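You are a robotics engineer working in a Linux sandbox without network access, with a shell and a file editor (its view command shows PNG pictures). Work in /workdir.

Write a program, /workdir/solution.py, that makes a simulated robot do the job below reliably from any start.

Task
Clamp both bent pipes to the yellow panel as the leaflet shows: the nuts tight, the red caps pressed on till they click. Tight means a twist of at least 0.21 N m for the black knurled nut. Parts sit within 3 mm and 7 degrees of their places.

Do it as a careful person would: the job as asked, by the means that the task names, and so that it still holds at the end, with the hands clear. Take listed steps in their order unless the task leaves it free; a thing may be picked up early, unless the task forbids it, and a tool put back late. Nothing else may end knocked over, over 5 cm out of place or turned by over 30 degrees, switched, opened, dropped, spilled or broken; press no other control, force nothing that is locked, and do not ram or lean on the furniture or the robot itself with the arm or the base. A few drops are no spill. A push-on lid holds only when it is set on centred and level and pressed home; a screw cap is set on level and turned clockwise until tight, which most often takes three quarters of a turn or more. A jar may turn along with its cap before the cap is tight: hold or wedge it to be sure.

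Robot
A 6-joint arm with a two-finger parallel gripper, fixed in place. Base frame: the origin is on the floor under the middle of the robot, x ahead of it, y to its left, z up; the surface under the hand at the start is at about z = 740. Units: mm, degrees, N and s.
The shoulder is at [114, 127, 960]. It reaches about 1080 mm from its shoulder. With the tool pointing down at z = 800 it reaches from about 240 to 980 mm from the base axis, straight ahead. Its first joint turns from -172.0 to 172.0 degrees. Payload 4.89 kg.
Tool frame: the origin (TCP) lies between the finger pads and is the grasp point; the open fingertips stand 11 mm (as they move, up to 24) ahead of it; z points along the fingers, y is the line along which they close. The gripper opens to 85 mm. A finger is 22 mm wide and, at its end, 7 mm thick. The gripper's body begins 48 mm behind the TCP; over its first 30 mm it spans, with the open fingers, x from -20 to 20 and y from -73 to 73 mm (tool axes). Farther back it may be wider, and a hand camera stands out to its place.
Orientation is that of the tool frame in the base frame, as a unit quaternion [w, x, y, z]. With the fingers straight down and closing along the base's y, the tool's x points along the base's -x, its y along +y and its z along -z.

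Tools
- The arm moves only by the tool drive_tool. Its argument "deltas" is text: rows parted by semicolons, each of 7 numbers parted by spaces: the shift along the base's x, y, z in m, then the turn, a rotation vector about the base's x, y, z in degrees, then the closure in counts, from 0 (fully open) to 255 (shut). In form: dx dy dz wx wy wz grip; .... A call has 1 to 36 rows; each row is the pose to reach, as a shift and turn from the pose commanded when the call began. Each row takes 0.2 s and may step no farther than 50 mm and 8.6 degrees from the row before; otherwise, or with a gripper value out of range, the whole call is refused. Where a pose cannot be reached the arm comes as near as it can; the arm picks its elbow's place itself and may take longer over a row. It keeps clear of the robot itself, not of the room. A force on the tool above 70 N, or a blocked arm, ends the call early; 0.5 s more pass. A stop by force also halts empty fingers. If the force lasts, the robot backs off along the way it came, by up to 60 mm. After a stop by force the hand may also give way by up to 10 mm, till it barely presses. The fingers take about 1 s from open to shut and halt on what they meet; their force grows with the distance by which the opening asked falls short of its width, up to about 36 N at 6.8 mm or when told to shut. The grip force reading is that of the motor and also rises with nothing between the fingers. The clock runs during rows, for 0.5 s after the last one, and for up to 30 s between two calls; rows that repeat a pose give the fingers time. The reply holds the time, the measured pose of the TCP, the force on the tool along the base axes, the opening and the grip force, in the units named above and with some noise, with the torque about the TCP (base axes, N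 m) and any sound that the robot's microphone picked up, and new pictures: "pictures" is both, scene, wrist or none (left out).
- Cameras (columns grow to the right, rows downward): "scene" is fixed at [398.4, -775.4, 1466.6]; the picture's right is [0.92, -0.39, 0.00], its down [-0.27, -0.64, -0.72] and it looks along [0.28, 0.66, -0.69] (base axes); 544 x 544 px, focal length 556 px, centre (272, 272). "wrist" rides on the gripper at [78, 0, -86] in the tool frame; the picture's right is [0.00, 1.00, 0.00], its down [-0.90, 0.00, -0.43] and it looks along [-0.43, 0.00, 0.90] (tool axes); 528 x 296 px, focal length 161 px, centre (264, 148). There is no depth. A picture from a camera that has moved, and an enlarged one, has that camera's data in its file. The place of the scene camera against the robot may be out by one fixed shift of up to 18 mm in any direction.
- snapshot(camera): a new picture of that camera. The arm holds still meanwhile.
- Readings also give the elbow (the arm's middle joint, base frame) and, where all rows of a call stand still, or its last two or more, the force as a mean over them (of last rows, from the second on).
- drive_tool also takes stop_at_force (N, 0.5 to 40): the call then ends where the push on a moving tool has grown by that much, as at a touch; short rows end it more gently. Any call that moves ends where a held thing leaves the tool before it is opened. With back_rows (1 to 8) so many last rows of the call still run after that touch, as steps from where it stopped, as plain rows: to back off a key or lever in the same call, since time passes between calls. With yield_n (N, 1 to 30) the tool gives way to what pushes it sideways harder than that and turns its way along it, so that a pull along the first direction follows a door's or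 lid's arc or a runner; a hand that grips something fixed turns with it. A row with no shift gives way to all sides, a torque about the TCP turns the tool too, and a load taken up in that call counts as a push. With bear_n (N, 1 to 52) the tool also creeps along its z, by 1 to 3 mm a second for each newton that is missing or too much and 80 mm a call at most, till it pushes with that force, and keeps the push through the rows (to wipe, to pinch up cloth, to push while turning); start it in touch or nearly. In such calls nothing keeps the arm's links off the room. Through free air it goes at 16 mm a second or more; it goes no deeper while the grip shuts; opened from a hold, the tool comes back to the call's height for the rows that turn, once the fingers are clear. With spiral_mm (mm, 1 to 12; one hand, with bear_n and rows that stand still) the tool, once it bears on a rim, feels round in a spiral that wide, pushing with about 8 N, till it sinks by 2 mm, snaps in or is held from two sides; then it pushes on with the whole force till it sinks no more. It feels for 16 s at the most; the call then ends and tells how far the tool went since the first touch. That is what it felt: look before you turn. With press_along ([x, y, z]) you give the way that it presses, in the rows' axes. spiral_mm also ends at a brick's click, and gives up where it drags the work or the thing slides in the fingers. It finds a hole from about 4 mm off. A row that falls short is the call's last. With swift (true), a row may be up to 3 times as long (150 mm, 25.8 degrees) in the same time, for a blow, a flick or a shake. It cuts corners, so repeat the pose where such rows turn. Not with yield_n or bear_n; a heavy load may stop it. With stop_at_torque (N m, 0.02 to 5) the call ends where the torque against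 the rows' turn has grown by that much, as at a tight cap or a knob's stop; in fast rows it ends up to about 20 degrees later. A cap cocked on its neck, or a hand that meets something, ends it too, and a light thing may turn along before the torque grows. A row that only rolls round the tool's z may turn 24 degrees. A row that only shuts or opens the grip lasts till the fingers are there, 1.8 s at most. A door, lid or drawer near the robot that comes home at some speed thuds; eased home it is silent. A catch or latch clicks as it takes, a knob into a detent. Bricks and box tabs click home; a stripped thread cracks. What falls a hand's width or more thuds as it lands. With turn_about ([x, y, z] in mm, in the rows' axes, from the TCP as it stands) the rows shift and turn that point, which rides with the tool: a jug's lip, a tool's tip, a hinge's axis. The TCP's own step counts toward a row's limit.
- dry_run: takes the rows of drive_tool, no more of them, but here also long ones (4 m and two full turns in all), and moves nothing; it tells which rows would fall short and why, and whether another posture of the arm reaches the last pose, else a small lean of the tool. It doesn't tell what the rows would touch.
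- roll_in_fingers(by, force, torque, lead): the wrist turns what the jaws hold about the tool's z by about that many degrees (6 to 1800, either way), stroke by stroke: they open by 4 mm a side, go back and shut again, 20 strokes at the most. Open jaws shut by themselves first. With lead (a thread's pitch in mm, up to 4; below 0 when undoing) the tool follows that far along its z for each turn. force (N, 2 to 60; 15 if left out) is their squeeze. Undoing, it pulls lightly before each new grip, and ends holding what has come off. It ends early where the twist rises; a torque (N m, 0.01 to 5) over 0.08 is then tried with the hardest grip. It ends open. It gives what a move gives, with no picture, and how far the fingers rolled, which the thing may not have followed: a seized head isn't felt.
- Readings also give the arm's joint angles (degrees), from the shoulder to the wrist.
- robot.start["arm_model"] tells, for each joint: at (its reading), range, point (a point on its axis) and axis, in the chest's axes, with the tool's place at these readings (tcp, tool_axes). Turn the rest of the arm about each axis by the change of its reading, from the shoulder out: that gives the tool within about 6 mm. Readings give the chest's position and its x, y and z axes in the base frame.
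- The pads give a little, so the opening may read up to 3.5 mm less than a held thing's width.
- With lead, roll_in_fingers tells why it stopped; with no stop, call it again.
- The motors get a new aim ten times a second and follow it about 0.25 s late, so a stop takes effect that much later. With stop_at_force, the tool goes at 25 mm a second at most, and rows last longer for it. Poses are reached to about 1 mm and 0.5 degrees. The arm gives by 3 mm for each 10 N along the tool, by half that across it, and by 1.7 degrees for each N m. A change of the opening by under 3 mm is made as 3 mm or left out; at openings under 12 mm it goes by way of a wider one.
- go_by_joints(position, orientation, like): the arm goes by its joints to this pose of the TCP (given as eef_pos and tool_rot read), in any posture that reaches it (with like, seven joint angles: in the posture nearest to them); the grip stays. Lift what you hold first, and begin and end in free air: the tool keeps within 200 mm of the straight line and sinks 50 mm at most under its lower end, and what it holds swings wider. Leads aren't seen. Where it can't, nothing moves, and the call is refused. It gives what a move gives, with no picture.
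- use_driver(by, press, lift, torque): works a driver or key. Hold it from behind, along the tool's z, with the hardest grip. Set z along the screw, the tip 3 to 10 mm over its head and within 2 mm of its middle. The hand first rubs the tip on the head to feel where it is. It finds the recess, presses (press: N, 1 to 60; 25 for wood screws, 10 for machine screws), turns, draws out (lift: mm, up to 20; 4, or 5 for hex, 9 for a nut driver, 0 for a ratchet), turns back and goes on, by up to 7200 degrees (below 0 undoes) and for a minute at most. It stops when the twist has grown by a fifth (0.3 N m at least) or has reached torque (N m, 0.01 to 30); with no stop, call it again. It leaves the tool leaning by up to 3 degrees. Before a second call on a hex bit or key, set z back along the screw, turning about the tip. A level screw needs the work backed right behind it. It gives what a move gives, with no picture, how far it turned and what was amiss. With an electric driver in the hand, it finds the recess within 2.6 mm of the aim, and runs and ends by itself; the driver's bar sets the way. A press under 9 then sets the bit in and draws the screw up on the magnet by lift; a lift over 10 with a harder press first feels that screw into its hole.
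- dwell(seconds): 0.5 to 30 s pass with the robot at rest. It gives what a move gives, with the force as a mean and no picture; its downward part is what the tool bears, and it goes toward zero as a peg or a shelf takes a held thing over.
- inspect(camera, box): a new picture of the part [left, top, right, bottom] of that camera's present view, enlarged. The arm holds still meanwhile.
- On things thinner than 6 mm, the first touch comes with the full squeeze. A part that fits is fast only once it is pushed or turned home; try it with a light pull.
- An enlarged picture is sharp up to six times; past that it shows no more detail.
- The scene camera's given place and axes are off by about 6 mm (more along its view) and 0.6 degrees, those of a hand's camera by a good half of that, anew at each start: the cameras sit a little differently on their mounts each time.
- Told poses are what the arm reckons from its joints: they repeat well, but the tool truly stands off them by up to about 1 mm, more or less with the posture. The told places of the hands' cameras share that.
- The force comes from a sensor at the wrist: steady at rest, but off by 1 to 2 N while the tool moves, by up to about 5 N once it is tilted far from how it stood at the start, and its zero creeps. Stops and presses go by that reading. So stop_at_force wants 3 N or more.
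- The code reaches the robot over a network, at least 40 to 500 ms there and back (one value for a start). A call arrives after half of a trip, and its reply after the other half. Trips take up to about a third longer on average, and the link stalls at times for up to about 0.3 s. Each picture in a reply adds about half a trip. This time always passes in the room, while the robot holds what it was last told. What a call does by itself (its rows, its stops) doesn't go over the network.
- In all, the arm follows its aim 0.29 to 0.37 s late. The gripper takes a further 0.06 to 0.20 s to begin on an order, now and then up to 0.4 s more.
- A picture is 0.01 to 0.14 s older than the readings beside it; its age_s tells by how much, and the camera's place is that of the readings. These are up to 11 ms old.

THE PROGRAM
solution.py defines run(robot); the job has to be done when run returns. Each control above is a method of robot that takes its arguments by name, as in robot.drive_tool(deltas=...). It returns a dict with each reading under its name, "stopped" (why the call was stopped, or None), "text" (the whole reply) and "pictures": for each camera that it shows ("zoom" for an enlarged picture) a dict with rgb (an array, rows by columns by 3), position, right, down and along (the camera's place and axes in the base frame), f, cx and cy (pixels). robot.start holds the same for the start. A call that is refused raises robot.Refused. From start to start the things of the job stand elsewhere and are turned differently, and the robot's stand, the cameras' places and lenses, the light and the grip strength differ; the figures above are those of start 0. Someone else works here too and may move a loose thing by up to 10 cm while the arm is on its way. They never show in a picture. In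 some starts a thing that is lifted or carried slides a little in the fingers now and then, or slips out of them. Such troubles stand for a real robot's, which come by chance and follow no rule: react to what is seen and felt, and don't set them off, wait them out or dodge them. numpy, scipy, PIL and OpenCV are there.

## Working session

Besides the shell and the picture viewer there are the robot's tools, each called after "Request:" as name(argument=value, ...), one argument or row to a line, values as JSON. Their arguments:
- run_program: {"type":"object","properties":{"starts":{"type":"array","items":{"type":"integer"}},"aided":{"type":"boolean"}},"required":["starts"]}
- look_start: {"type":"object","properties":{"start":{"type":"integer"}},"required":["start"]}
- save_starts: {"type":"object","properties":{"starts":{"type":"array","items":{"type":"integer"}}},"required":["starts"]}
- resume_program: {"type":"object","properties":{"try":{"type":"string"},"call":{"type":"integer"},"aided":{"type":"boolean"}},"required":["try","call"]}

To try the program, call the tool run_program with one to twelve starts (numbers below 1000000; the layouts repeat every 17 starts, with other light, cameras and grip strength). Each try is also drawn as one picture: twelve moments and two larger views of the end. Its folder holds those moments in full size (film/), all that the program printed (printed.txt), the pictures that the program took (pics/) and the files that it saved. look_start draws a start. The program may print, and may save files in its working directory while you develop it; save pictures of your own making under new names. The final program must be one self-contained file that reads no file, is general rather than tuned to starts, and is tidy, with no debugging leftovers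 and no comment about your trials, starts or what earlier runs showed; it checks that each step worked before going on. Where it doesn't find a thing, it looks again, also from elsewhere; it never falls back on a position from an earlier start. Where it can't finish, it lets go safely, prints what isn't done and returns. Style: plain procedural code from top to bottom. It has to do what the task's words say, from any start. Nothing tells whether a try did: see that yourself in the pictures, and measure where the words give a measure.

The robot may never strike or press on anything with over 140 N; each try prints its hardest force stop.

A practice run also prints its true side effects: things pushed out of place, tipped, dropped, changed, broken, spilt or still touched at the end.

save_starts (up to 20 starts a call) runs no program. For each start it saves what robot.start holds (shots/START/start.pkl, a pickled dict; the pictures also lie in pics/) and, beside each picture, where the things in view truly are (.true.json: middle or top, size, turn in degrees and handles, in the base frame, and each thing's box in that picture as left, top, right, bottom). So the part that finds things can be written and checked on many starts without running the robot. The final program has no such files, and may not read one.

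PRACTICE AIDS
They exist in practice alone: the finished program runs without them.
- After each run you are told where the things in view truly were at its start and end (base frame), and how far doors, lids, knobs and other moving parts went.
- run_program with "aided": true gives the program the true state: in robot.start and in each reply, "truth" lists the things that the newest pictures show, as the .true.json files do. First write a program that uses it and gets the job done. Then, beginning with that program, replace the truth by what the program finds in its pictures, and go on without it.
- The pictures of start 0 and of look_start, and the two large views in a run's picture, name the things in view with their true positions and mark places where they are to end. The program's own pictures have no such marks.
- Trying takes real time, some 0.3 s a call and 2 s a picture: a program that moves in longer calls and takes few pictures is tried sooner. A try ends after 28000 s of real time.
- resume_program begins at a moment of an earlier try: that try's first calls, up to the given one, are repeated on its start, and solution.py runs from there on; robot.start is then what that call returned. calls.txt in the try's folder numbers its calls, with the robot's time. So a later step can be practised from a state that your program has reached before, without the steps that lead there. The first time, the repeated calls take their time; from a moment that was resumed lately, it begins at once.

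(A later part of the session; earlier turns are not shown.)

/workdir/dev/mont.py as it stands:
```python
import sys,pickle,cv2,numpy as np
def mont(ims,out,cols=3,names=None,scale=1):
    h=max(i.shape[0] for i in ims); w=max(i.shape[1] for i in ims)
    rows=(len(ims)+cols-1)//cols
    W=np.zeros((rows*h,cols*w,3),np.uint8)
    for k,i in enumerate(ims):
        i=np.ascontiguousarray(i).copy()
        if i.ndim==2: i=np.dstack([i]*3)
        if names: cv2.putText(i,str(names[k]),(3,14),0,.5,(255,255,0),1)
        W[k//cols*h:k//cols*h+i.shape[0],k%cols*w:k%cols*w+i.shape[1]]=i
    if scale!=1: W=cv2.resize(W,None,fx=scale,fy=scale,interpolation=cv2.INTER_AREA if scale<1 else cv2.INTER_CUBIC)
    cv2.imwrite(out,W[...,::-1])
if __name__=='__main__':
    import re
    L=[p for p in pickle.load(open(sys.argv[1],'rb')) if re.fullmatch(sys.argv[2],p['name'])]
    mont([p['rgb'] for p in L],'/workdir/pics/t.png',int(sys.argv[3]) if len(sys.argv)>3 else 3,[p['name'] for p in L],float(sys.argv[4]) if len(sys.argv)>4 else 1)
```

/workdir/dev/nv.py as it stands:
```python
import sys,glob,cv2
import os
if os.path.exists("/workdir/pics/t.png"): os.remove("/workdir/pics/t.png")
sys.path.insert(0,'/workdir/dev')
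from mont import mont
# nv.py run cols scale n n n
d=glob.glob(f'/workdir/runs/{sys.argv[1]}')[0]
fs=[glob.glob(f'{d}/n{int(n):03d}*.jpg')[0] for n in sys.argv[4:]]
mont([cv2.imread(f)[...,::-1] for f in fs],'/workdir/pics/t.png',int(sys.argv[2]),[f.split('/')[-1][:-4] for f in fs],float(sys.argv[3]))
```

Request:
run_program(
  starts=[39,41,42,43],
)

```text
start 39: the program ran to its end; ended at 2018 s after 812 calls; force stops 0; side effects: none; picture: runs/043_start39/film.png
truly, at the start (base frame, mm): 
truly, at the end (base frame, mm): green clamp shell middle [757.0, -99.0, 763.0], turned 90.0 degrees; green clamp shell middle [840.0, -177.0, 781.0], turned 0.0 degrees; steel cover plate middle [756.0, -99.0, 786.0], turned 90.0 degrees; green clamp shell middle [757.0, -259.0, 763.0], turned 90.0 degrees; green clamp shell middle [757.0, -259.0, 781.0], turned 90.0 degrees; steel cover plate middle [757.0, -258.0, 786.0], turned 90.0 degrees; green clamp shell middle [840.0, -178.0, 763.0], turned -180.0 degrees; green clamp shell middle [756.0, -99.0, 781.0], turned 90.0 degrees; steel cover plate middle [839.0, -177.0, 786.0], turned 0.0 degrees; large bent pipe middle [763.0, -179.0, 797.0], turned -90.0 degrees; small bent pipe middle [762.0, -179.0, 797.0], turned -90.0 degrees; black knurled nut middle [756.0, -98.0, 799.0], turned -166.0 degrees; black knurled nut middle [840.0, -178.0, 799.0], turned -87.0 degrees; black knurled nut middle [757.0, -258.0, 799.0], turned -133.0 degrees; red pipe cap middle [672.0, -274.0, 829.0], turned 26.0 degrees; red pipe cap middle [699.0, -244.0, 829.0], turned 132.0 degrees
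15 0.21 0.25 0.3 ] 35.40 
== STEP 4 cap 0 t=1748.4
1756.6 mouth 1.00 [ 0.43 -0.67 -0.13] [n037]
1762.4 look cap 0.88 0.98 [ 0.62 -0.19] [n038]
1771.8 gripped cap 20.70 lean 0.00 20.80 20.00 [1.3, 0.7, 1.4] [ 616.49 -492.89  769.25] 
1779.5 in hand cap 0.94 [-0.22 -0.18  0.01] [-0.04  0.84 -0.  ] 20.80 [n039]
1783.2 down cap [ 0.24 -0.25 10.3 ] entry 12.60 [0.7, 0.7, 0.9] 
1790.2 spiral [-0.16 -0.85  1.2 ] [0.8, 0.8, 2.4] stopped in row 2: it sank and bears again, or is held from two sides; the commanded pose is now the measured one 
1802.8 cap touched 1.34 0 
1816.7 EVENT snap None [ 698.4 -114.2  861.4] 0.00 
1816.7 cap pressed 0.04 1 [-7.0, 1.4, 32.0] 
== STEP 3 cap 1 t=1821.2
1826.1 mouth 1.00 [ 0.76 -1.22 -0.04] [n040]
1830.9 look cap 0.87 0.98 [ 0.07 -0.11] [n041]
1840.3 gripped cap 20.70 lean 0.00 20.80 21.00 [1.3, 0.8, 1.9] [ 596.25 -429.73  769.25] 
1847.0 in hand cap 0.94 [-0.08 -0.02  0.  ] [-0.05  1.    0.  ] 20.80 [n042]
1850.6 down cap [-0.06 -0.13 10.5 ] entry 12.60 [1.7, 0.9, 0.9] 
1858.0 spiral [-0.66 -0.53  1.3 ] [2.5, 2.1, 1.9] stopped in row 2: it sank and bears again, or is held from two sides; the commanded pose is now the measured one 
1871.1 cap touched 1.64 0 
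1880.8 EVENT snap None [ 698.3 -244.5  861.4] 0.00 
1880.8 cap pressed 0.04 1 [-2.2, 3.3, 20.8] 
== STEP 2 cap 2 t=1885.3
1890.2 mouth 1.00 [ 0.15 -1.35 -0.35] [n043]
1896.6 look cap 0.87 1.00 [ 0.53 -0.25] [n044]
1906.1 gripped cap 20.70 lean 8.00 20.30 20.90 [1.7, 0.6, 1.5] [ 722.65 -619.33  770.55] 
1914.6 in hand cap 0.79 [0.13 0.27 0.01] [-0.05  0.65  0.01] 20.30 [n045]
1918.6 down cap [-0.24 -0.03  1.4 ] entry 12.60 [1.3, 1.0, 2.8] 
1930.4 cap touched 1.64 0 
1941.4 EVENT snap None [670.5 -84.9 861.1] 0.00 
1941.4 cap pressed -0.26 1 [-4.6, 2.9, 26.9] 
== STEP 1 cap 3 t=1945.9
1951.0 mouth 0.98 [ 0.79 -1.33 -0.37] [n046]
1956.5 look cap 0.87 1.00 [ 0.49 -0.24] [n047]
1966.0 gripped cap 20.70 lean 16.00 20.30 20.60 [1.6, 1.2, 2.5] [ 717.34 -660.14  771.36] 
1973.7 in hand cap 0.82 [-0.42 -0.55 -0.01] [-0.02  0.13  0.01] 20.30 [n048]
1977.4 down cap [-0.08 -0.34 10.54] entry 12.60 [0.7, 1.6, 2.0] 
1983.7 spiral [ 1.02 -0.24  1.14] [4.3, 0.0, 2.0] stopped in row 2: it sank and bears again, or is held from two sides; the commanded pose is now the measured one 
1996.0 cap touched 1.34 0 
2008.3 EVENT snap None [ 671.8 -275.3  861.1] 0.00 
2008.3 cap pressed -0.26 1 [-4.3, 4.4, 27.5] 
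Both pipes are clamped, the nuts are tight and the caps have clicked.
2012.8 PUT BACK False

start 41: the program ran to its end; ended at 2019 s after 881 calls; force stops 1, the hardest at 70 N; side effects: none; picture: runs/043_start41/film.png
truly, at the start (base frame, mm): 
truly, at the end (base frame, mm): green clamp shell middle [705.0, -158.0, 763.0], turned 90.0 degrees; green clamp shell middle [788.0, -77.0, 781.0], turned 0.0 degrees; steel cover plate middle [705.0, 2.0, 786.0], turned 90.0 degrees; green clamp shell middle [788.0, -78.0, 763.0], turned -180.0 degrees; green clamp shell middle [705.0, -158.0, 781.0], turned 90.0 degrees; steel cover plate middle [706.0, -158.0, 786.0], turned 90.0 degrees; green clamp shell middle [705.0, 2.0, 763.0], turned -90.0 degrees; green clamp shell middle [705.0, 2.0, 781.0], turned 90.0 degrees; steel cover plate middle [789.0, -78.0, 786.0], turned 0.0 degrees; large bent pipe middle [712.0, -78.0, 797.0], turned -90.0 degrees; small bent pipe middle [710.0, -78.0, 797.0], turned -90.0 degrees; black knurled nut middle [788.0, -78.0, 799.0], turned -4.0 degrees; black knurled nut middle [705.0, -158.0, 799.0], turned 113.0 degrees; black knurled nut middle [705.0, 2.0, 799.0], turned -171.0 degrees; red pipe cap middle [647.0, -14.0, 829.0], turned -57.0 degrees; red pipe cap middle [621.0, -174.0, 829.0], turned -121.0 degrees
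 0.02 [0.   0.13 0.11 0.1  0.15 0.19 0.24 0.25 0.28 0.26 0.24 0.22 0.21 0.2  0.17 0.14 0.15 0.11 0.12 0.06 0.09 0.11 0.15 0.18 0.18] 22.70 
== STEP 6 nut 2 t=1700.5
1710.2 nut height 2 -0.10 
1749.8 twist 0.25 0.04 [0.   0.14 0.15 0.11 0.11 0.09 0.05 0.08 0.11 0.13 0.17 0.18 0.22 0.25 0.21 0.2  0.19 0.18 0.15 0.14 0.1  0.09 0.05 0.1  0.15] 22.60 
== STEP 5 nut 0 t=1751.3
1761.1 nut height 0 0.10 
1795.0 twist 0.30 0.03 [0.   0.14 0.18 0.23 0.25 0.22 0.21 0.19 0.19 0.18 0.17 0.14 0.11 0.1  0.11 0.14 0.17 0.2  0.23 0.3 ] 22.90 
== STEP 4 cap 0 t=1796.5
1805.2 mouth 1.00 [-0.7  -0.6   0.55] [n038]
1810.8 look cap 0.87 1.00 [0.43 0.04] [n039]
1819.4 gripped cap 20.70 lean 0.00 20.50 17.80 [2.2, 1.9, 0.1] [ 605.92 -300.96  768.35] 
1826.4 in hand cap 0.91 [-0.65  0.26 -0.02] [ 0.01  1.17 -0.  ] 20.50 [n040]
1830.1 down cap [ 0.22 -0.03  9.35] entry 12.60 [2.8, 2.0, 0.2] 
1840.4 cap touched 1.54 0 
1847.0 EVENT snap None [647.2 -12.1 860.4] 0.00 
1847.0 cap pressed -0.06 1 [-1.4, 2.9, 15.0] 
== STEP 3 cap 1 t=1851.3
1856.1 mouth 1.00 [ 0.05 -0.84  0.49] [n041]
1861.9 look cap 0.88 0.98 [-0.35  0.38] [n042]
1870.5 gripped cap 20.70 lean 0.00 20.50 17.90 [1.7, 1.8, 1.3] [ 680.24 -493.    768.35] 
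1877.9 in hand cap 0.91 [-0.98  0.7  -0.02] [0.02 1.17 0.  ] 20.50 [n043]
1881.8 down cap [ 0.39 -0.12  4.14] entry 12.60 [2.1, 2.6, 1.1] 
1893.2 cap touched 1.44 0 
1899.8 EVENT snap None [ 647.4 -143.7  860.7] 0.00 
1899.8 cap pressed 0.24 1 [-0.9, 3.4, 15.0] 
== STEP 2 cap 2 t=1904.2
1908.9 mouth 1.00 [-0.51 -0.67  0.76] [n044]
1915.5 look cap 0.89 1.00 [0.19 0.14] [n045]
1924.3 gripped cap 20.70 lean 0.00 20.50 17.80 [2.1, 2.0, 1.6] [ 558.73 -515.86  768.35] 
1932.7 in hand cap 0.91 [-0.11 -0.2  -0.01] [-0.03  1.12 -0.  ] 20.50 [n046]
1936.7 down cap [0.3  0.11 1.71] entry 12.60 [2.2, 2.4, 1.7] 
1947.1 cap touched 1.64 0 
1953.7 EVENT snap None [620.8  17.3 860.6] 0.00 
1953.7 cap pressed 0.14 1 [-1.6, 3.4, 15.2] 
== STEP 1 cap 3 t=1958.2
1963.1 mouth 1.00 [ 0.2  -1.13  0.41] [n047]
1968.2 look cap 0.88 1.00 [0.41 0.44] [n048]
1976.9 gripped cap 20.70 lean 0.00 20.80 18.10 [1.7, 1.6, 1.8] [ 610.75 -482.47  768.35] 
1983.9 in hand cap 0.94 [-0.2   0.45 -0.  ] [-0.01  0.86  0.  ] 20.80 [n049]
1987.8 down cap [ 0.53 -0.31  1.71] entry 12.60 [2.3, 1.4, 1.2] 
1998.6 cap touched 1.54 0 
2009.2 EVENT snap None [ 620.7 -173.7  860.6] 0.00 
2009.2 cap pressed 0.14 1 [-3.4, 6.0, 27.3] 
Both pipes are clamped, the nuts are tight and the caps have clicked.
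2013.7 PUT BACK False

start 42: the program ran to its end; ended at 390 s after 217 calls; force stops 0; side effects: none; picture: runs/043_start42/film.png
truly, at the start (base frame, mm): 
truly, at the end (base frame, mm): 
  0.47  0.06] [-0.02 -1.02  0.06] 30.00 [n002]
  81.9 down lower [ 0.11 -0.07  0.44] entry 50.50 [-0.1, 0.3, 0.3] 
  83.1 work in True 0.00 0.2 end 0.2 
  98.1 excess lower 2 -0.48 
== STEP 19 lower 0 t=98.1
 106.2 look lower 0.84 0.86 [-0.11  1.21] [n003]
 114.8 gripped lower 56.00 lean 0.00 56.00 31.30 [-0.6, 0.3, -0.4] [569.51 183.29 765.02] 
 121.9 in hand lower 0.70 [0.21 0.33 0.02] [-0.02  0.78  0.05] 56.00 [n004]
 127.1 down lower [-0.13  0.31  0.08] entry 50.50 [-0.4, 0.1, 0.7] 
 128.3 work in True 0.00 -0.0 end -0.0 
 142.5 excess lower 0 -0.58 
== STEP 18 lower 1 t=142.5
 149.3 look lower 0.83 0.87 [ 0.01 -0.58] [n005]
 157.8 gripped lower 56.00 lean 0.00 56.00 32.40 [-0.4, -0.3, 0.2] [655.32 180.23 765.02] 
 165.6 in hand lower 0.74 [-0.24  0.03  0.02] [-0.01 -1.52  0.09] 56.00 [n006]
 170.8 down lower [0.5  0.2  0.28] entry 50.50 [-0.4, -0.2, 0.8] 
 172.0 work in True 0.00 0.1 end 0.1 
 186.0 excess lower 1 -0.58 
== STEP 17 outer 0 t=186.0
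 196.7 mouth 1.00 [0.25 0.83 0.  ] [n007]
 201.9 mouth 1.00 [-1.96  0.09  0.  ] [n008]
 213.5 mouth 1.00 [0.15 0.79 0.  ] [n009]
 221.3 gripped outer 15.00 lean 16.00 14.80 32.30 [-0.2, -0.4, -1.0] [981.45 222.98 800.12] 
 242.9 in hand outer 0.56 0.40 [-1.28  0.14 -1.01] [ 1.32 -0.16  0.4 ] [n010]
 247.6 pipe down [ 0.21 -0.21  3.6 ] [-0.3, 0.2, 0.2] 14.80 
 257.6 mouth 1.00 [ 1.86 -0.83  5.02] [n011]
 261.5 mouth 1.00 [-1.27 -0.92  6.2 ] [n012]
 261.5 pipe lies outer [ 1.86 -0.89 -1.27 -0.86  0.27 -3.89] 5.61 -0.94 
 265.3 mouth 1.00 [ 0.54 -0.83  0.  ] [n013]
 273.4 gripped outer 15.00 lean 0.00 15.60 31.80 [-0.7, -1.1, 0.6] [ 670.06 -223.9   828.43] 
 276.3 pipe down [ 0.53  0.24 -1.49] [-0.7, -0.7, 0.7] 15.60 
 284.4 mouth 1.00 [ 1.02  0.98 -2.72] [n014]
 288.2 mouth 1.00 [-0.61  0.64 -1.62] [n015]
 288.2 pipe lies outer [ 1.02  0.8  -0.61  0.81  0.2  -0.76] -2.17 -0.49 
 312.7 work in True -9.60 3.6 3.8 5.0 R 5.0 5.1 5.1 5.3 5.2 4.0 3.3 3.2 1.9 0.3 end 0.3 
 327.2 work in True 0.00 -0.2 end -0.2 
 340.5 work in True 0.00 -0.1 end -0.1 
== STEP 16 inner 0 t=345.2
 354.2 mouth 1.00 [0.09 0.06 0.  ] [n016]
 359.1 mouth 1.00 [-1.09  0.28  0.  ] [n017]
 365.8 mouth 0.94 [ 0.17 -0.11  0.  ] [n018]
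 373.7 gripped inner 15.00 lean 16.00 14.80 32.20 [-0.3, -0.4, -0.4] [ 918.96 -390.58  804.12] 
Stopped: the arm does not reach its goal.
Not done: 1 x small pipe, 3 x upper clamp half, 3 x cover plate, 3 x nut, 4 x cap.
 382.1 PUT BACK True 
The hand could not be taken right away: the arm does not reach its goal.

start 43: the program ran to its end; ended at 1933 s after 921 calls; force stops 0; side effects: none; picture: runs/043_start43/film.png
truly, at the start (base frame, mm): 
truly, at the end (base frame, mm): green clamp shell middle [705.0, -159.0, 763.0], turned -90.0 degrees; green clamp shell middle [787.0, -78.0, 781.0], turned 0.0 degrees; steel cover plate middle [787.0, -78.0, 794.0], turned 50.0 degrees; green clamp shell middle [703.0, 1.0, 763.0], turned 90.0 degrees; green clamp shell middle [703.0, 1.0, 781.0], turned 90.0 degrees; steel cover plate middle [704.0, 1.0, 786.0], turned 90.0 degrees; green clamp shell middle [787.0, -78.0, 763.0], turned 0.0 degrees; green clamp shell middle [704.0, -159.0, 781.0], turned 90.0 degrees; steel cover plate middle [704.0, -158.0, 786.0], turned 90.0 degrees; large bent pipe middle [711.0, -79.0, 797.0], turned -90.0 degrees; small bent pipe middle [710.0, -79.0, 797.0], turned -90.0 degrees; black knurled nut middle [787.0, -78.0, 799.0], turned -156.0 degrees; black knurled nut middle [703.0, 2.0, 799.0], turned -30.0 degrees; black knurled nut middle [705.0, -158.0, 799.0], turned -55.0 degrees; red pipe cap middle [620.0, -174.0, 829.0], turned -74.0 degrees; red pipe cap middle [619.0, 16.0, 829.0], turned 37.0 degrees
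44  0.02] [0.03 0.63 0.  ] 20.80 [n049]
1688.0 down cap [-0.01  0.03  1.29] entry 12.60 [0.4, -0.6, 0.5] 
1696.7 cap touched 1.34 0 
1703.3 EVENT snap None [647.9 -12.9 861.3] 0.00 
1703.3 cap pressed -0.26 1 [-4.8, 0.4, 19.5] 
== STEP 3 cap 1 t=1707.0
1711.2 mouth 1.00 [ 0.18  0.11 -0.4 ] [n050]
1716.0 look cap 0.87 1.00 [0.87 0.16] [n051]
1723.9 gripped cap 20.70 lean 0.00 20.80 19.20 [0.1, -0.5, 0.0] [ 572.31 -455.78  769.45] 
1727.2 EVENT thud stopped in row 4: the held thing left the tool; the commanded pose is now the measured one [ 591.9 -374.3  885.8] 15.80 
1729.7 PUT BACK False 
1755.6 look cap 0.86 0.98 [-0.07  0.02] [n052]
1762.9 gripped cap 20.70 lean 0.00 20.80 19.20 [0.3, -0.4, -0.3] [ 511.08 -281.3   769.45] 
1768.5 in hand cap 0.97 [-0.26 -0.14 -0.01] [-0.09  1.07  0.  ] 20.80 [n053]
1771.2 down cap [-0.38  0.23 10.02] entry 12.60 [1.0, -1.6, -0.7] 
1780.3 cap touched 1.34 0 
1787.9 EVENT snap None [ 648.2 -142.8  861.3] 0.00 
1787.9 cap pressed -0.26 1 [-2.0, 1.5, 20.6] 
== STEP 2 cap 2 t=1791.6
1795.9 mouth 1.00 [ 0.14  0.14 -1.17] [n054]
1800.8 look cap 0.80 0.51 [0.39 1.28] [n055]
1808.7 gripped cap 20.70 lean 0.00 20.80 19.40 [0.2, -0.9, 0.3] [ 524.4  -355.84  769.45] 
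1813.7 EVENT thud stopped in row 11: the held thing left the tool; the commanded pose is now the measured one [605.5 -39.9 885.1] 15.50 
1815.2 PUT BACK False 
1841.0 look cap 0.85 0.95 [0.99 0.67] [n056]
1848.4 gripped cap 20.70 lean 0.00 20.80 19.00 [0.6, -0.6, 0.0] [562.81 -73.21 769.45] 
1853.7 in hand cap 0.91 [ 0.05 -0.48  0.01] [-0.04  0.88 -0.  ] 20.80 [n057]
1856.3 down cap [ 0.61 -0.09 10.59] entry 12.60 [0.0, -0.7, -0.3] 
1863.3 spiral [-1.49 -1.19  1.29] [-3.2, -2.1, 0.8] stopped in row 2: it sank and bears again, or is held from two sides; the commanded pose is now the measured one 
1873.0 cap touched 1.34 0 
1879.5 EVENT snap None [621.1  16.4 861.5] 0.00 
1879.5 cap pressed -0.06 1 [-1.6, -0.5, 18.7] 
== STEP 1 cap 3 t=1883.2
1887.6 mouth 0.96 [-0.49 -1.19 -1.15] [n058]
1892.5 look cap 0.85 0.95 [6.84 1.19] [n059]
1900.5 gripped cap 20.70 lean 0.00 20.80 19.40 [0.4, -0.6, 0.4] [875.53 -74.57 769.45] 
1907.9 in hand cap 0.79 [-0.11 -0.4   0.02] [-0.04  1.33  0.  ] 20.80 [n060]
1911.1 down cap [-0.14  0.06  1.58] entry 12.60 [0.4, -0.7, 1.0] 
1920.8 cap touched 1.14 0 
1925.3 EVENT snap None [ 620.4 -174.2  861.5] 0.00 
1925.3 cap pressed -0.06 1 [-1.9, 1.0, 11.7] 
Both pipes are clamped, the nuts are tight and the caps have clicked.
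1929.0 PUT BACK False
```

```bash
cd /workdir; cut -c1-230 runs/043_start43/printed.txt | head -190
```

```text
  42.5 found ['cap', 'cap', 'cap', 'cap', 'inner', 'lower', 'lower', 'lower', 'nut', 'nut', 'nut', 'nut', 'outer', 'plate', 'plate', 'plate', 'upper', 'upper', 'upper'] [718.49 -77.96 752.54] 0.08 
== STEP 20 lower 2 t=42.5
  54.1 look lower 0.83 0.92 [-0.04 -1.46] [n001]
  61.4 gripped lower 30.00 lean 0.00 30.00 32.90 [0.0, -0.1, 0.1] [555.95 218.69 770.88] 
  68.2 in hand lower 0.79 [-0.43 -0.55  0.05] [-0.02 -0.92  0.04] 30.00 [n002]
  72.9 down lower [0.26 0.12 0.44] entry 50.50 [-0.4, -0.3, 0.7] 
  74.1 work in True 0.00 0.1 end 0.1 
  88.0 excess lower 2 -0.47 
== STEP 19 lower 0 t=88.0
  96.1 look lower 0.84 0.89 [0.05 0.77] [n003]
 103.8 gripped lower 56.00 lean 0.00 56.10 33.40 [0.2, -0.1, 0.2] [532.88 314.25 765.11] 
 110.8 in hand lower 0.71 [-0.08 -0.02  0.04] [ 0.01 -1.13 -0.04] 56.10 [n004]
 115.6 down lower [-0.14  0.18  0.46] entry 50.50 [0.2, -0.1, 0.1] 
 116.7 work in True 0.00 0.5 end 0.5 
 129.2 excess lower 0 -0.47 
== STEP 18 lower 1 t=129.2
 134.9 look lower 0.85 0.83 [-0.26 -0.39] [n005]
 142.6 gripped lower 56.00 lean 0.00 56.10 32.40 [0.2, -0.2, 0.6] [646.7  154.31 765.11] 
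 149.4 in hand lower 0.72 [-0.29 -0.18  0.02] [-0.05 -1.18  0.02] 56.10 [n006]
 154.1 down lower [0.32 0.22 0.28] entry 50.50 [-0.4, -0.4, 0.8] 
 155.2 work in True 0.00 0.1 end 0.1 
 167.5 excess lower 1 -0.57 
== STEP 17 outer 0 t=167.5
 175.5 mouth 1.00 [ 0.93 -1.49  0.  ] [n007]
 183.6 mouth 1.00 [ 0.22 -1.07  0.  ] [n008]
 189.8 mouth 1.00 [0.16 0.16 0.  ] [n009]
 196.8 gripped outer 15.00 lean 0.00 15.20 33.10 [-0.8, -0.2, 0.8] [759.27 169.43 798.12] 
 208.1 in hand outer 0.60 0.56 [ 1.35 -0.17 -1.4 ] [0.52 1.62 0.56] [n010]
 212.4 pipe down [-0.11  0.26  1.1 ] [-0.3, -0.2, -0.7] 14.90 
 221.4 mouth 1.00 [ 0.23 -0.17 -0.36] [n011]
 224.8 mouth 1.00 [ 3.18 -0.17  0.61] [n012]
 224.8 pipe lies outer [ 0.23 -0.19  3.18 -0.16  1.68  2.67] 0.13 0.89 
 228.1 mouth 0.96 [ 0.8  -1.09  0.  ] [n013]
 235.0 gripped outer 15.00 lean 0.00 15.20 32.70 [-0.2, -0.7, 1.2] [ 624.1  -173.25  823.04] 
 237.6 pipe down [-0.21  0.14  0.43] [0.8, 0.2, -0.4] 15.20 
 244.6 mouth 0.98 [ 0.31 -0.74 -1.23] [n014]
 248.0 mouth 1.00 [-0.13 -0.65 -0.9 ] [n015]
 248.0 pipe lies outer [ 0.31 -0.7  -0.13 -0.7   0.09 -1.12] -1.06 -0.13 
 256.5 work in True 0.00 -0.3 end -0.3 
 269.9 work in True 0.00 -0.2 end -0.2 
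 282.1 work in True 0.00 -0.4 end -0.4 
== STEP 16 inner 0 t=286.3
 291.6 mouth 1.00 [-0.03  0.84  0.  ] [n016]
 297.6 mouth 1.00 [-0.09  1.45  0.  ] [n017]
 304.7 mouth 1.00 [ 0.05 -0.19  0.  ] [n018]
 311.8 gripped inner 15.00 lean 0.00 14.90 32.90 [0.3, -0.4, 0.4] [ 744.14 -408.2   802.12] 
 323.1 in hand inner 0.52 1.26 [ 0.64  0.01 -1.53] [0.62 0.28 1.26] [n019]
 327.4 pipe down [0.7  0.12 1.8 ] [0.0, 0.3, -0.9] 14.90 
 337.0 mouth 1.00 [ 0.26 -0.18  1.9 ] [n020]
 339.9 mouth 0.98 [ 2.49 -0.7   2.14] [n021]
 339.9 pipe lies inner [ 0.26 -0.45  2.49 -0.43  1.36  1.71] 2.02 0.98 
 343.3 mouth 0.98 [-0.27  0.07  0.  ] [n022]
 350.4 gripped inner 15.00 lean 0.00 14.90 32.90 [0.0, -0.7, 0.0] [ 650.37 -143.49  828.93] 
 352.9 pipe down [0.29 0.27 0.42] [0.1, -0.2, 0.5] 14.90 
 360.1 mouth 1.00 [ 0.47  0.07 -0.31] [n023]
 363.1 mouth 1.00 [-0.03 -0.05  0.02] [n024]
 363.1 pipe lies inner [ 0.47  0.01 -0.03  0.01  0.22 -0.47] -0.14 -0.22 
 381.1 work in True -8.40 3.0 4.2 R 4.2 4.2 4.2 3.3 3.2 1.8 1.5 0.3 end 0.3 
 394.5 work in True 0.00 -0.2 end -0.2 
 406.4 work in True 0.00 -0.6 end -0.6 
== STEP 15 upper 2 t=409.3
 414.2 look upper 0.79 1.00 [0.42 0.29] [n025]
 422.0 gripped upper 56.00 lean 0.00 56.10 32.60 [-0.1, -0.3, 0.0] [554.55 130.48 764.11] 
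 428.6 in hand upper 0.73 [ 0.27 -0.5   0.01] [ 0.03  0.83 -0.02] 56.10 [n026]
 432.5 down upper [-0.79  0.12  3.49] entry 33.20 [-0.1, -0.5, 0.2] 
 435.8 work in True 1.20 1.9 0.3 end 0.3 
 447.9 excess upper 2 -0.17 
== STEP 14 upper 0 t=447.9
 454.2 look upper 0.80 1.00 [0.42 0.09] [n027]
 461.9 gripped upper 56.00 lean 0.00 0.00 24.70 [0.0, -0.4, 1.0] [531.63  49.15 764.11] 
 463.6 FETCH FAILED upper 2 True 
 490.6 look upper 0.80 1.00 [-0.23 -0.66] [n028]
 498.4 gripped upper 56.00 lean 0.00 56.10 32.40 [0.3, -0.1, -0.4] [548.27 130.46 764.11] 
 505.4 in hand upper 0.87 [ 0.65 -0.1   0.04] [-0.02  0.47  0.04] 56.10 [n029]
 508.1 down upper [ 0.12 -0.13 32.56] entry 33.20 [0.2, -0.4, -1.1] 
 517.8 spiral [-0.58 -0.43  0.36] [0.1, -0.3, 0.6] stopped in row 2: it sank and bears again, or is held from two sides; the commanded pose is now the measured one 
 520.0 work in True 0.00 -0.0 end -0.0 
 532.3 excess upper 0 -0.17 
== STEP 13 upper 1 t=532.3
 538.2 look upper 0.83 0.89 [-0.16 -0.53] [n030]
 546.4 gripped upper 56.00 lean 0.00 56.10 32.50 [-0.2, -0.9, 0.4] [556.68 -35.85 764.11] 
 552.7 in hand upper 0.87 [0.22 0.27 0.02] [-0.07  0.71  0.09] 56.10 [n031]
 556.5 down upper [-0.04  0.24  2.68] entry 33.20 [0.6, -0.3, 0.9] 
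 582.7 work in True -2.40 2.4 2.3 2.3 2.3 2.3 R 2.3 2.3 2.3 2.3 2.3 1.2 1.2 1.1 R 1.2 1.2 1.3 1.3 1.2 1.9 R 1.8 1.8 1.7 1.0 end 1.0 
 595.3 excess upper 1 -0.17 
== STEP 12 plate 2 t=595.3
 605.0 excess upper 2 -0.07 
 610.9 look plate 0.93 0.96 [0.4  0.03] [n032]
 618.4 gripped plate 36.00 lean 0.00 36.00 33.00 [0.5, -0.7, 0.2] [ 530.34 -160.18  765.3 ] 
 620.1 EVENT None stopped in row 7: the held thing left the tool; the commanded pose is now the measured one [ 530.1 -159.9  885.8] 0.00 
 620.1 PUT BACK False 
 647.1 look plate 0.75 0.44 [-4.35 -1.6 ] [n033]
 655.2 gripped plate 36.00 lean 0.00 36.30 32.20 [-0.3, -0.7, 0.3] [ 529.73 -157.46  765.3 ] 
 661.7 in hand plate 0.36 [ 0.1  -0.32  0.  ] [ 0.03  0.02 -0.08] 36.00 [n034]
 661.7 SLID plate 0.64 [ 1.66 -0.34  1.38] [ 0.03  1.61 -0.06] [n035]
 664.4 down plate [-0.82 -0.23 22.27] entry 15.90 [0.4, -0.4, 0.5] 
 673.1 spiral [-4.02  0.17  6.37] [0.1, 0.0, 0.4] stopped in row 2: it sank and bears again, or is held from two sides; the commanded pose is now the measured one 
 709.1 work in False -2.40 5.8 5.8 5.7 5.7 5.7 R 5.7 5.7 5.7 5.6 5.6 5.6 5.4 5.4 R 5.4 5.4 5.4 5.3 5.3 5.3 5.2 5.1 R 5.0 5.0 5.0 4.9 5.0 4.8 4.9 4.8 R 4.7 4.7 end 4.7 
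 723.2 excess plate 2 0.33 
== STEP 11 plate 0 t=723.2
 733.1 excess upper 0 -0.17 
 739.4 look plate 0.91 0.92 [-0.04  0.28] [n036]
 747.3 gripped plate 56.00 lean 0.00 56.10 32.10 [0.3, -0.2, 0.2] [ 652.13 -282.31  762.11] 
 754.1 in hand plate 0.87 [-0.78 -0.75 -0.01] [ 0.06 -0.3  -0.14] 56.10 [n037]
 757.2 down plate [-0.12  0.03  6.41] entry 15.90 [2.1, -2.1, 0.6] 
 766.5 excess plate 0 0.23 
== STEP 10 plate 1 t=766.5
 774.9 excess upper 1 -0.27 
 782.0 look plate 0.92 1.00 [-0.18 -0.93] [n038]
 789.9 gripped plate 56.00 lean 0.00 56.10 32.50 [0.2, -0.3, 0.3] [ 544.41 -227.12  762.11] 
 797.1 in hand plate 0.83 [-0.68 -0.22  0.  ] [ 0.01  1.34 -0.02] 56.10 [n039]
 800.2 down plate [0.33 0.16 6.32] entry 15.90 [2.9, -1.4, 0.0] 
 809.8 excess plate 1 0.33 
== STEP 9 nut 2 t=809.8
 819.4 excess plate 2 0.43 
 826.8 look nut 0.78 0.86 [0.2  0.32] [n040]
 834.3 gripped nut 30.00 lean 0.00 29.70 33.20 [0.3, -0.7, 0.3] [ 690.62 -392.17  768.38] 
 841.2 in hand nut 0.84 [-0.5  -0.8   0.01] [-0.01 -1.17  0.  ] 29.70 [n041]
 844.2 down nut [ 0.28 -0.49  7.19] entry 13.90 [0.2, -1.1, 0.1] 
 854.6 nut height 2 7.40 
 933.9 rolled 1070.00 None None [-1.29  0.76  1.02] 
1011.5 rolled 1070.00 None None [-0.79  1.06  1.22] 
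1034.0 rolled 28.00 the twist at the wrist rose to the torque asked for None [0.41 1.46 1.42] 
1046.0 nut height 2 0.00 
1078.8 twist 0.35 -0.02 [0.   0.05 0.08 0.08 0.07 0.07 0.06 0.07 0.08 0.07 0.09 0.1  0.08 0.09 0.08 0.09 0.08 0.07 0.14 0.15 0.11 0.22 0.24 0.29 0.35] 33.10 
== STEP 8 nut 0 t=1079.9
1088.8 excess plate 0 0.13 
1095.6 look nut 0.79 0.85 [ 0.57 -0.67] [n042]
1103.5 gripped nut 30.00 lean 0.00 29.70 32.40 [0.3, -0.8, -0.6] [ 549.4  -349.46  768.38] 
1105.3 EVENT None stopped in row 7: the held thing left the tool; the commanded pose is now the measured one [ 549.2 -349.4  884.8] 0.00 
1105.3 PUT BACK False 
1130.7 look nut 0.79 0.89 [ 1.   -0.77] [n043]
1137.9 gripped nut 30.00 lean 0.00 29.70 32.80 [0.2, -0.6, 0.0] [ 565.38 -352.95  768.38] 
1145.0 in hand nut 0.67 [-0.11 -0.19  0.02] [ 0.01  0.24 -0.  ] 29.70 [n044]
1148.0 down nut [-0.59  0.24  7.28] entry 13.90 [-0.2, -0.4, 0.5] 
1156.8 nut height 0 7.40 
1231.9 rolled 970.00 None None [-0.98  0.47 -1.58] 
1301.0 rolled 970.00 None None [-0.68  0.37 -3.38] 
1332.0 rolled 199.00 the twist at the wrist rose to the torque asked for None [-0.68 -0.03 -1.08] 
1343.4 nut height 0 0.00 
1358.2 twist 0.30 0.01 [0.   0.29 0.21 0.3 ] 33.10 
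== STEP 7 nut 1 t=1359.7
1370.0 excess plate 1 0.23 
1376.9 look nut 0.78 0.92 [-0.01 -0.89] [n045]
1383.9 gripped nut 30.00 lean 0.00 30.00 32.90 [0.5, -0.8, -0.1] [ 618.32 -529.71  768.38] 
1391.0 in hand nut 0.70 [-0.02 -0.22  0.03] [ 0.01  1.72 -0.  ] 30.00 [n046]
1393.9 down nut [-0.01  0.12  7.68] entry 13.90 [1.1, -0.4, 0.6] 
1403.7 nut height 1 7.50 
1479.7 rolled 990.00 None None [-0.8   0.67 -2.08] 
1549.3 rolled 990.00 None None [ 0.3   0.47 -1.68] 
1581.6 rolled 188.00 the twist at the wrist rose to the torque asked for None [-0.3   0.47  0.12] 
1592.0 nut height 1 0.10 
1606.6 twist 0.33 -0.01 [0.   0.27 0.24 0.27 0.33] 32.80 
== STEP 6 nut 2 t=1608.0
1616.3 nut height 2 0.00 
1633.7 twist 0.30 -0.02 [0.   0.16 0.12 0.16 0.23 0.26 0.26 0.3 ] 32.80 
== STEP 5 nut 0 t=1635.0
1643.3 nut height 0 0.10 
1655.6 twist 0.33 0.00 [0.   0.33] 32.40 
== STEP 4 cap 0 t=1656.9
1663.6 mouth 1.00 [0.09 0.13 0.1 ] [n047]
1669.3 look cap 0.86 0.98 [ 0.64 -0.23] [n048]
1677.5 gripped cap 20.70 lean 0.00 20.80 19.00 [0.4, -0.5, -0.4] [ 715.03 -501.02  769.45] 
1684.9 in hand cap 0.88 [-0.19  0.44  0.02] [0.03 0.63 0.  ] 20.80 [n049]
1688.0 down cap [-0.01  0.03  1.29] entry 12.60 [0.4, -0.6, 0.5] 
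1696.7 cap touched 1.34 0 
1703.3 EVENT snap None [647.9 -12.9 861.3] 0.00 
1703.3 cap pressed -0.26 1 [-4.8, 0.4, 19.5] 
== STEP 3 cap 1 t=1707.0
1711.2 mouth 1.00 [ 0.18  0.11 -0.4 ] [n050]
1716.0 look cap 0.87 1.00 [0.87 0.16] [n051]
1723.9 gripped cap 20.70 lean 0.00 20.80 19.20 [0.1, -0.5, 0.0] [ 572.31 -455.78  769.45] 
1727.2 EVENT thud stopped in row 4: the held thing left the tool; the commanded pose is now the measured one [ 591.9 -374.3  885.8] 15.80 
1729.7 PUT BACK False 
1755.6 look cap 0.86 0.98 [-0.07  0.02] [n052]
1762.9 gripped cap 20.70 lean 0.00 20.80 19.20 [0.3, -0.4, -0.3] [ 511.08 -281.3   769.45] 
1768.5 in hand cap 0.97 [-0.26 -0.14 -0.01] [-0.09  1.07  0.  ] 20.80 [n053]
1771.2 down cap [-0.38  0.23 10.02] entry 12.60 [1.0, -1.6, -0.7] 
1780.3 cap touched 1.34 0 
1787.9 EVENT snap None [ 648.2 -142.8  861.3] 0.00 
1787.9 cap pressed -0.26 1 [-2.0, 1.5, 20.6] 
== STEP 2 cap 2 t=1791.6
1795.9 mouth 1.00 [ 0.14  0.14 -1.17] [n054]
1800.8 look cap 0.80 0.51 [0.39 1.28] [n055]
1808.7 gripped cap 20.70 lean 0.00 20.80 19.40 [0.2, -0.9, 0.3] [ 524.4  -355.84  769.45] 
1813.7 EVENT thud stopped in row 11: the held thing left the tool; the commanded pose is now the measured one [605.5 -39.9 885.1] 15.50 
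1815.2 PUT BACK False 
1841.0 look cap 0.85 0.95 [0.99 0.67] [n056]
1848.4 gripped cap 20.70 lean 0.00 20.80 19.00 [0.6, -0.6, 0.0] [562.81 -73.21 769.45] 
1853.7 in hand cap 0.91 [ 0.05 -0.48  0.01] [-0.04  0.88 -0.  ] 20.80 [n057]
```

```bash
cd /workdir && grep -n -i "force\b.*70\|above 70\|stopped" runs/043_start41/calls.txt | cut -c1-250 | head -20; cut -c1-260 runs/043_start41/printed.txt | sed -n 20,140p
```

```text
 206.1 look lower 0.84 1.00 [-0.44  0.19] [n006]
 215.1 gripped lower 56.00 lean 0.00 56.10 22.80 [-0.1, 0.6, 0.1] [689.15 357.34 764.01] 
 223.7 in hand lower 0.90 [ 0.27  0.14 -0.03] [ 0.02 -0.23  0.04] 56.10 [n007]
 229.2 down lower [-0.16  0.5  -0.17] entry 50.50 [0.0, 1.6, 0.8] 
 230.6 work in True 0.00 -0.2 end -0.2 
 245.0 excess lower 1 -0.47 
== STEP 17 outer 0 t=245.0
 252.1 mouth 1.00 [-0.41  1.56  0.  ] [n008]
 258.6 mouth 1.00 [-0.77  0.55  0.  ] [n009]
 266.3 mouth 1.00 [ 0.59 -0.18  0.  ] [n010]
 274.7 gripped outer 15.00 lean 0.00 15.20 22.80 [-0.2, 0.3, -0.1] [675.    97.98 797.02] 
 286.2 in hand outer 0.58 -0.10 [-0.57  0.03 -0.76] [ 1.47  1.22 -0.09] [n011]
 291.5 pipe down [-0.27  0.46  1.7 ] [-0.3, 0.7, 0.6] 14.90 
 301.7 mouth 1.00 [-0.53  0.13  1.56] [n012]
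 305.9 mouth 0.98 [ 0.64 -0.03  0.87] [n013]
 305.9 pipe lies outer [-0.52  0.05  0.64  0.05  0.05  1.17] 1.22 0.35 
 330.7 work in True -8.40 3.4 3.4 4.5 R 4.5 4.5 4.5 4.6 3.9 3.4 3.3 2.2 0.6 end 0.6 
 345.9 work in True 0.00 0.0 end 0.0 
 359.9 work in True 0.00 -0.1 end -0.1 
== STEP 16 inner 0 t=364.9
 370.8 mouth 1.00 [-0.53  0.04  0.  ] [n014]
 377.2 mouth 1.00 [-0.64  0.46  0.  ] [n015]
 384.1 mouth 1.00 [ 0.29 -0.19  0.  ] [n016]
 392.8 gripped inner 15.00 lean 0.00 14.90 22.20 [0.1, 0.5, 0.0] [ 701.23 -407.99  801.02] 
 405.2 in hand inner 0.65 3.13 [-0.16  0.18 -1.29] [ 1.79 -1.18  3.11] [n017]
 410.4 pipe down [ 0.85 -0.27  1.4 ] [-0.2, 0.8, -1.0] 14.90 
 420.6 mouth 1.00 [-0.42 -0.66  0.08] [n018]
 424.5 mouth 1.00 [ 0.75 -0.57 -0.14] [n019]
 424.5 pipe lies inner [-0.42 -0.62  0.75 -0.61  0.16  0.52] -0.03 0.52 
 474.1 work in True -0.00 5.9 5.9 5.9 5.8 6.0 5.8 5.8 5.7 5.7 5.7 R 5.7 5.7 5.8 5.8 5.6 5.6 5.2 5.2 4.2 4.2 3.3 3.2 1.7 2.0 3.4 R 3.4 3.4 3.2 2.1 1.6 1.1 end 1.1 
 513.2 work in True -9.60 4.6 4.5 4.5 4.7 4.7 5.6 R 5.5 5.5 5.5 5.5 5.5 5.6 4.3 4.2 3.9 3.9 3.1 3.0 -0.2 end -0.2 
 526.8 work in True 0.00 -0.2 end -0.2 
 542.1 work in True 0.00 -0.2 end -0.2 
== STEP 15 upper 2 t=547.1
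 552.6 look upper 0.75 1.00 [ 0.28 -0.02] [n020]
 561.6 gripped upper 56.00 lean 0.00 56.10 22.80 [0.0, 0.2, 0.1] [533.87 116.28 763.01] 
 569.2 in hand upper 0.98 [-0.69  0.09 -0.03] [ 0.07  0.04 -0.02] 56.10 [n021]
 573.3 down upper [-0.23 -0.54 18.62] entry 33.20 [0.1, 0.2, 0.0] 
 574.6 work in True 0.00 -0.6 end -0.6 
 589.1 excess upper 2 -0.17 
== STEP 14 upper 0 t=589.1
 595.7 look upper 0.79 1.00 [-0.06  0.06] [n022]
 604.6 gripped upper 56.00 lean 0.00 56.10 22.60 [0.3, 0.7, 1.3] [542.98 -13.66 763.01] 
 612.0 in hand upper 0.92 [-0.51  1.19 -0.02] [ 0.25 -0.44 -0.22] 56.10 [n023]
 616.7 down upper [0.01 0.26 2.32] entry 33.20 [0.6, 0.3, 1.1] 
 630.1 work in True -2.40 2.2 2.2 2.2 3.0 R 3.0 3.0 3.0 3.0 -0.8 end -0.8 
 644.2 excess upper 0 -0.07 
== STEP 13 upper 1 t=644.2
 651.6 look upper 0.77 1.00 [ 0.14 -0.02] [n024]
 660.6 gripped upper 56.00 lean 0.00 56.10 22.90 [0.4, 0.4, 2.9] [562.81  52.09 763.01] 
 668.6 in hand upper 0.90 [-0.57  0.77 -0.02] [ 0.08 -0.23 -0.13] 56.10 [n025]
 673.4 down upper [-0.28  0.24  3.32] entry 33.20 [0.4, 1.4, 1.1] 
 688.0 work in True -1.20 3.1 3.0 3.0 3.1 2.9 R 2.9 2.9 2.9 2.8 -0.8 end -0.8 
 702.1 excess upper 1 -0.07 
== STEP 12 plate 2 t=702.1
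 713.0 excess upper 2 -0.07 
 720.1 look plate 0.93 1.00 [-0.08 -0.12] [n026]
 729.0 gripped plate 36.00 lean 0.00 36.00 22.80 [-0.4, 1.2, 0.7] [ 548.65 -247.35  764.2 ] 
 737.2 in hand plate 0.72 [ 0.71  0.36 -0.01] [ 0.02  1.37 -0.01] 36.00 [n027]
 741.7 down plate [-0.52 -0.13 -0.21] entry 15.90 [0.1, 1.8, 1.4] 
 754.6 excess plate 2 0.13 
== STEP 11 plate 0 t=754.6
 765.4 excess upper 0 0.03 
 773.0 look plate 0.92 1.00 [-0.2   0.21] [n028]
 782.2 gripped plate 56.00 lean 0.00 56.10 23.10 [0.3, 1.2, 0.6] [ 521.18 -108.93  761.01] 
 790.7 in hand plate 0.89 [-0.5   0.74 -0.02] [ 0.1  -0.37 -0.17] 56.10 [n029]
 794.8 down plate [ 0.12 -0.27  6.02] entry 15.90 [0.4, 0.6, -0.1] 
 805.8 excess plate 0 0.43 
== STEP 10 plate 1 t=805.8
 815.3 excess upper 1 -0.17 
 821.6 look plate 0.92 1.00 [0.45 0.16] [n030]
 830.1 gripped plate 36.00 lean 8.00 36.00 23.00 [-0.3, 1.2, 0.8] [ 548.77 -168.89  765.51] 
 838.0 in hand plate 0.79 [-1.03  0.23  0.  ] [-0.06  0.02  0.18] 36.00 [n031]
 842.6 down plate [ 0.29 -0.18 -0.36] entry 15.90 [0.6, 1.0, 0.1] 
 855.2 excess plate 1 0.43 
== STEP 9 nut 2 t=855.2
 865.8 excess plate 2 0.53 
 874.0 look nut 0.74 0.81 [ 0.7  -0.58] [n032]
 883.2 gripped nut 30.00 lean 0.00 29.40 22.50 [0.7, 0.3, 0.3] [ 504.31 -318.15  767.28] 
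 891.0 in hand nut 0.81 [-0.19  0.65 -0.02] [ 0.02 -0.58 -0.  ] 29.40 [n033]
 894.8 down nut [-0.03  0.    6.92] entry 13.90 [0.8, 0.6, -2.2] 
 907.1 nut height 2 7.60 
 984.7 rolled 1070.00 None None [-0.08 -0.78 -2.98] 
1058.2 rolled 1070.00 None None [-0.18 -0.48 -3.18] 
1082.5 rolled 27.00 the twist at the wrist rose to the torque asked for None [-0.28 -0.38 -0.38] 
1095.9 nut height 2 0.10 
1136.0 twist 0.26 0.03 [0.   0.04 0.04 0.07 0.12 0.13 0.11 0.19 0.11 0.24 0.23 0.26 0.2  0.15 0.13 0.14 0.11 0.12 0.1  0.09 0.01 0.09 0.1  0.17 0.19] 22.20 
== STEP 8 nut 0 t=1137.7
1147.1 excess plate 0 0.43 
1155.4 look nut 0.75 0.93 [ 0.41 -0.65] [n034]
1164.3 gripped nut 30.00 lean 0.00 29.40 22.60 [1.3, 0.9, 0.5] [ 585.63 -435.22  767.28] 
1172.5 in hand nut 0.80 [-0.28  0.07 -0.01] [ 0.01  0.41 -0.  ] 29.40 [n035]
1176.3 down nut [0.29 0.01 7.81] entry 13.90 [1.8, 1.5, 1.5] 
1186.4 nut height 0 7.50 
1262.8 rolled 970.00 None None [-0.55 -0.56 -1.78] 
1330.4 rolled 970.00 None None [-0.15 -0.56 -2.08] 
1361.2 rolled 201.00 the twist at the wrist rose to the torque asked for None [ 0.05  0.34 -0.68] 
1374.0 nut height 0 0.10 
1413.7 twist 0.29 0.01 [0.   0.17 0.29 0.26 0.21 0.21 0.18 0.17 0.16 0.16 0.14 0.11 0.1  0.15 0.2  0.18 0.26 0.26 0.29 0.29 0.24 0.23 0.22 0.2  0.2 ] 22.10 
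== STEP 7 nut 1 t=1415.2
1426.8 excess plate 1 0.13 
1434.3 look nut 0.76 0.89 [ 0.11 -0.63] [n036]
1443.1 gripped nut 30.00 lean 0.00 29.10 22.80 [1.7, 2.0, 0.6] [ 592.94 -354.73  767.28] 
1450.1 in hand nut 0.91 [-0.42  0.13 -0.01] [-0.02  0.01 -0.  ] 29.10 [n037]
1453.9 down nut [ 0.04 -0.3   7.61] entry 13.90 [1.1, 2.3, 0.8] 
1464.4 nut height 1 7.40 
1541.9 rolled 990.00 None None [-0.2  -0.66 -1.88] 
1612.5 rolled 990.00 None None [-0.7  -0.46 -2.78] 
1646.1 rolled 204.00 the twist at the wrist rose to the torque asked for None [ 0.   -0.96  0.12] 
1658.8 nut height 1 0.00 
1699.2 twist 0.28 0.02 [0.   0.13 0.11 0.1  0.15 0.19 0.24 0.25 0.28 0.26 0.24 0.22 0.21 0.2  0.17 0.14 0.15 0.11 0.12 0.06 0.09 0.11 0.15 0.18 0.18] 22.70 
== STEP 6 nut 2 t=1700.5
1710.2 nut height 2 -0.10 
1749.8 twist 0.25 0.04 [0.   0.14 0.15 0.11 0.11 0.09 0.05 0.08 0.11 0.13 0.17 0.18 0.22 0.25 0.21 0.2  0.19 0.18 0.15 0.14 0.1  0.09 0.05 0.1  0.15] 22.60 
== STEP 5 nut 0 t=1751.3
1761.1 nut height 0 0.10 
1795.0 twist 0.30 0.03 [0.   0.14 0.18 0.23 0.25 0.22 0.21 0.19 0.19 0.18 0.17 0.14 0.11 0.1  0.11 0.14 0.17 0.2  0.23 0.3 ] 22.90 
== STEP 4 cap 0 t=1796.5
1805.2 mouth 1.00 [-0.7  -0.6   0.55] [n038]
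1810.8 look cap 0.87 1.00 [0.43 0.04] [n039]
1819.4 gripped cap 20.70 lean 0.00 20.50 17.80 [2.2, 1.9, 0.1] [ 605.92 -300.96  768.35] 
```

View /workdir/runs/043_start43/film.png

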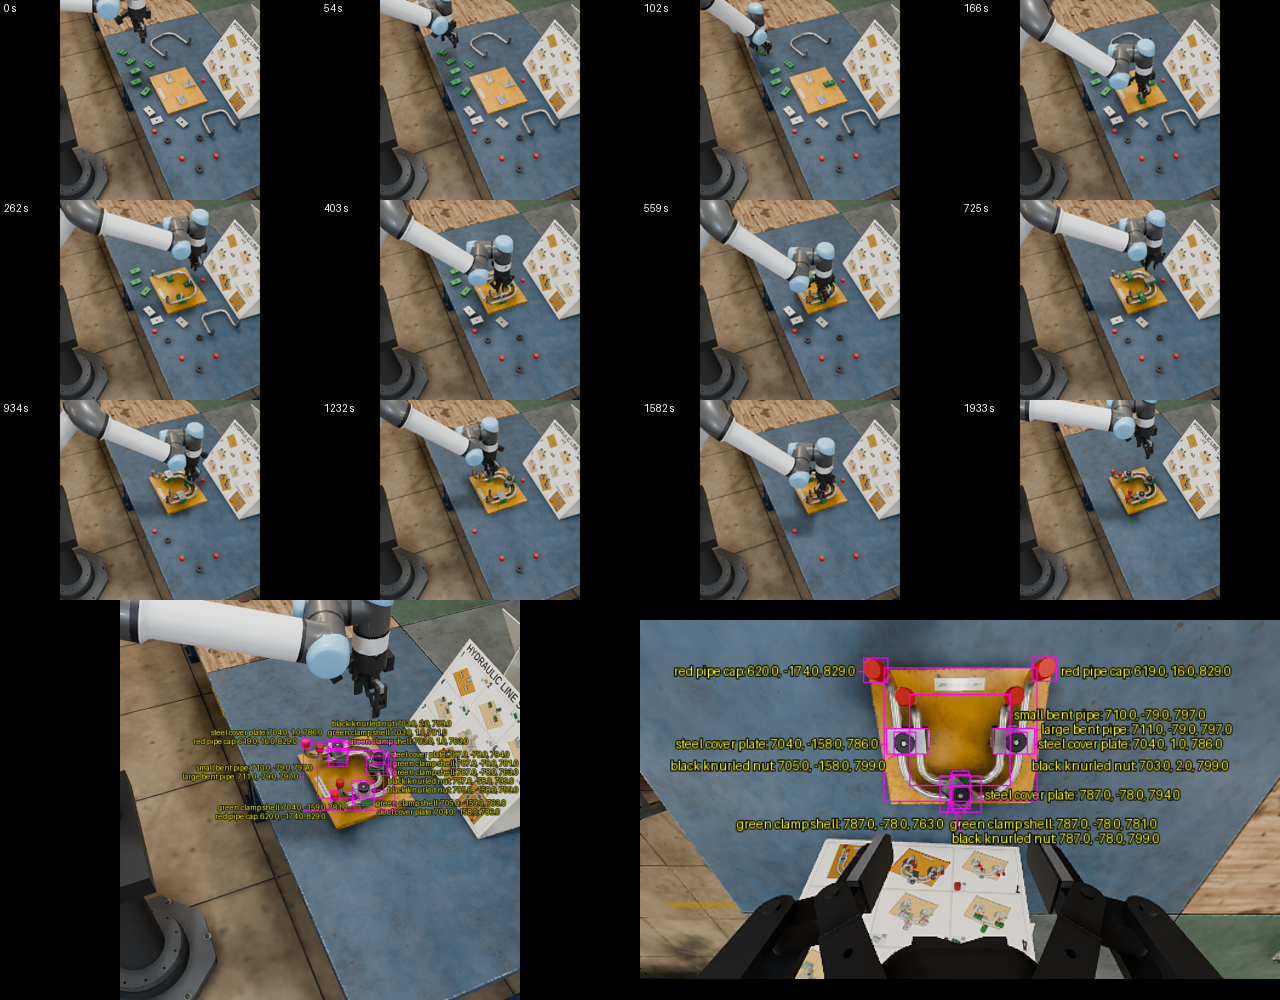

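```bash
cd /workdir && python3 dev/nv.py '043_start43' 3 0.8 32 33 34 35 42 43 44 52 55 56 59 60; ls runs/043_start43 | grep -v '^n0'; sed -n 1,5p runs/043_start43/calls.txt | cut -c1-300; grep -n " 6[12][0-9]\.[0-9] s" runs/043_start43/calls.txt | cut -c1-260
```

```text
calls.txt
film
film.png
pics
printed.txt
s01.state
s02.state
s03.state
s04.state
s05.state
s06.state
s07.state
s08.state
s09.state
s10.state
s11.state
s12.state
s13.state
s14.state
s15.state
s16.state
s17.state
s18.state
s19.state
s20.state
solution.py
1 2.3 s drive_tool
2 2.4 s snapshot
3 4.3 s drive_tool
4 4.3 s snapshot
5 7.7 s drive_tool
378:378 610.9 s drive_tool
379:379 611.0 s inspect
380:380 612.5 s drive_tool
381:381 614.4 s drive_tool
382:382 616.9 s drive_tool
383:383 618.4 s drive_tool
384:384 620.1 s drive_tool
385:385 621.6 s drive_tool
386:386 623.1 s drive_tool
387:387 626.2 s drive_tool
388:388 626.3 s inspect
389:389 629.2 s drive_tool
390:390 629.2 s inspect
```

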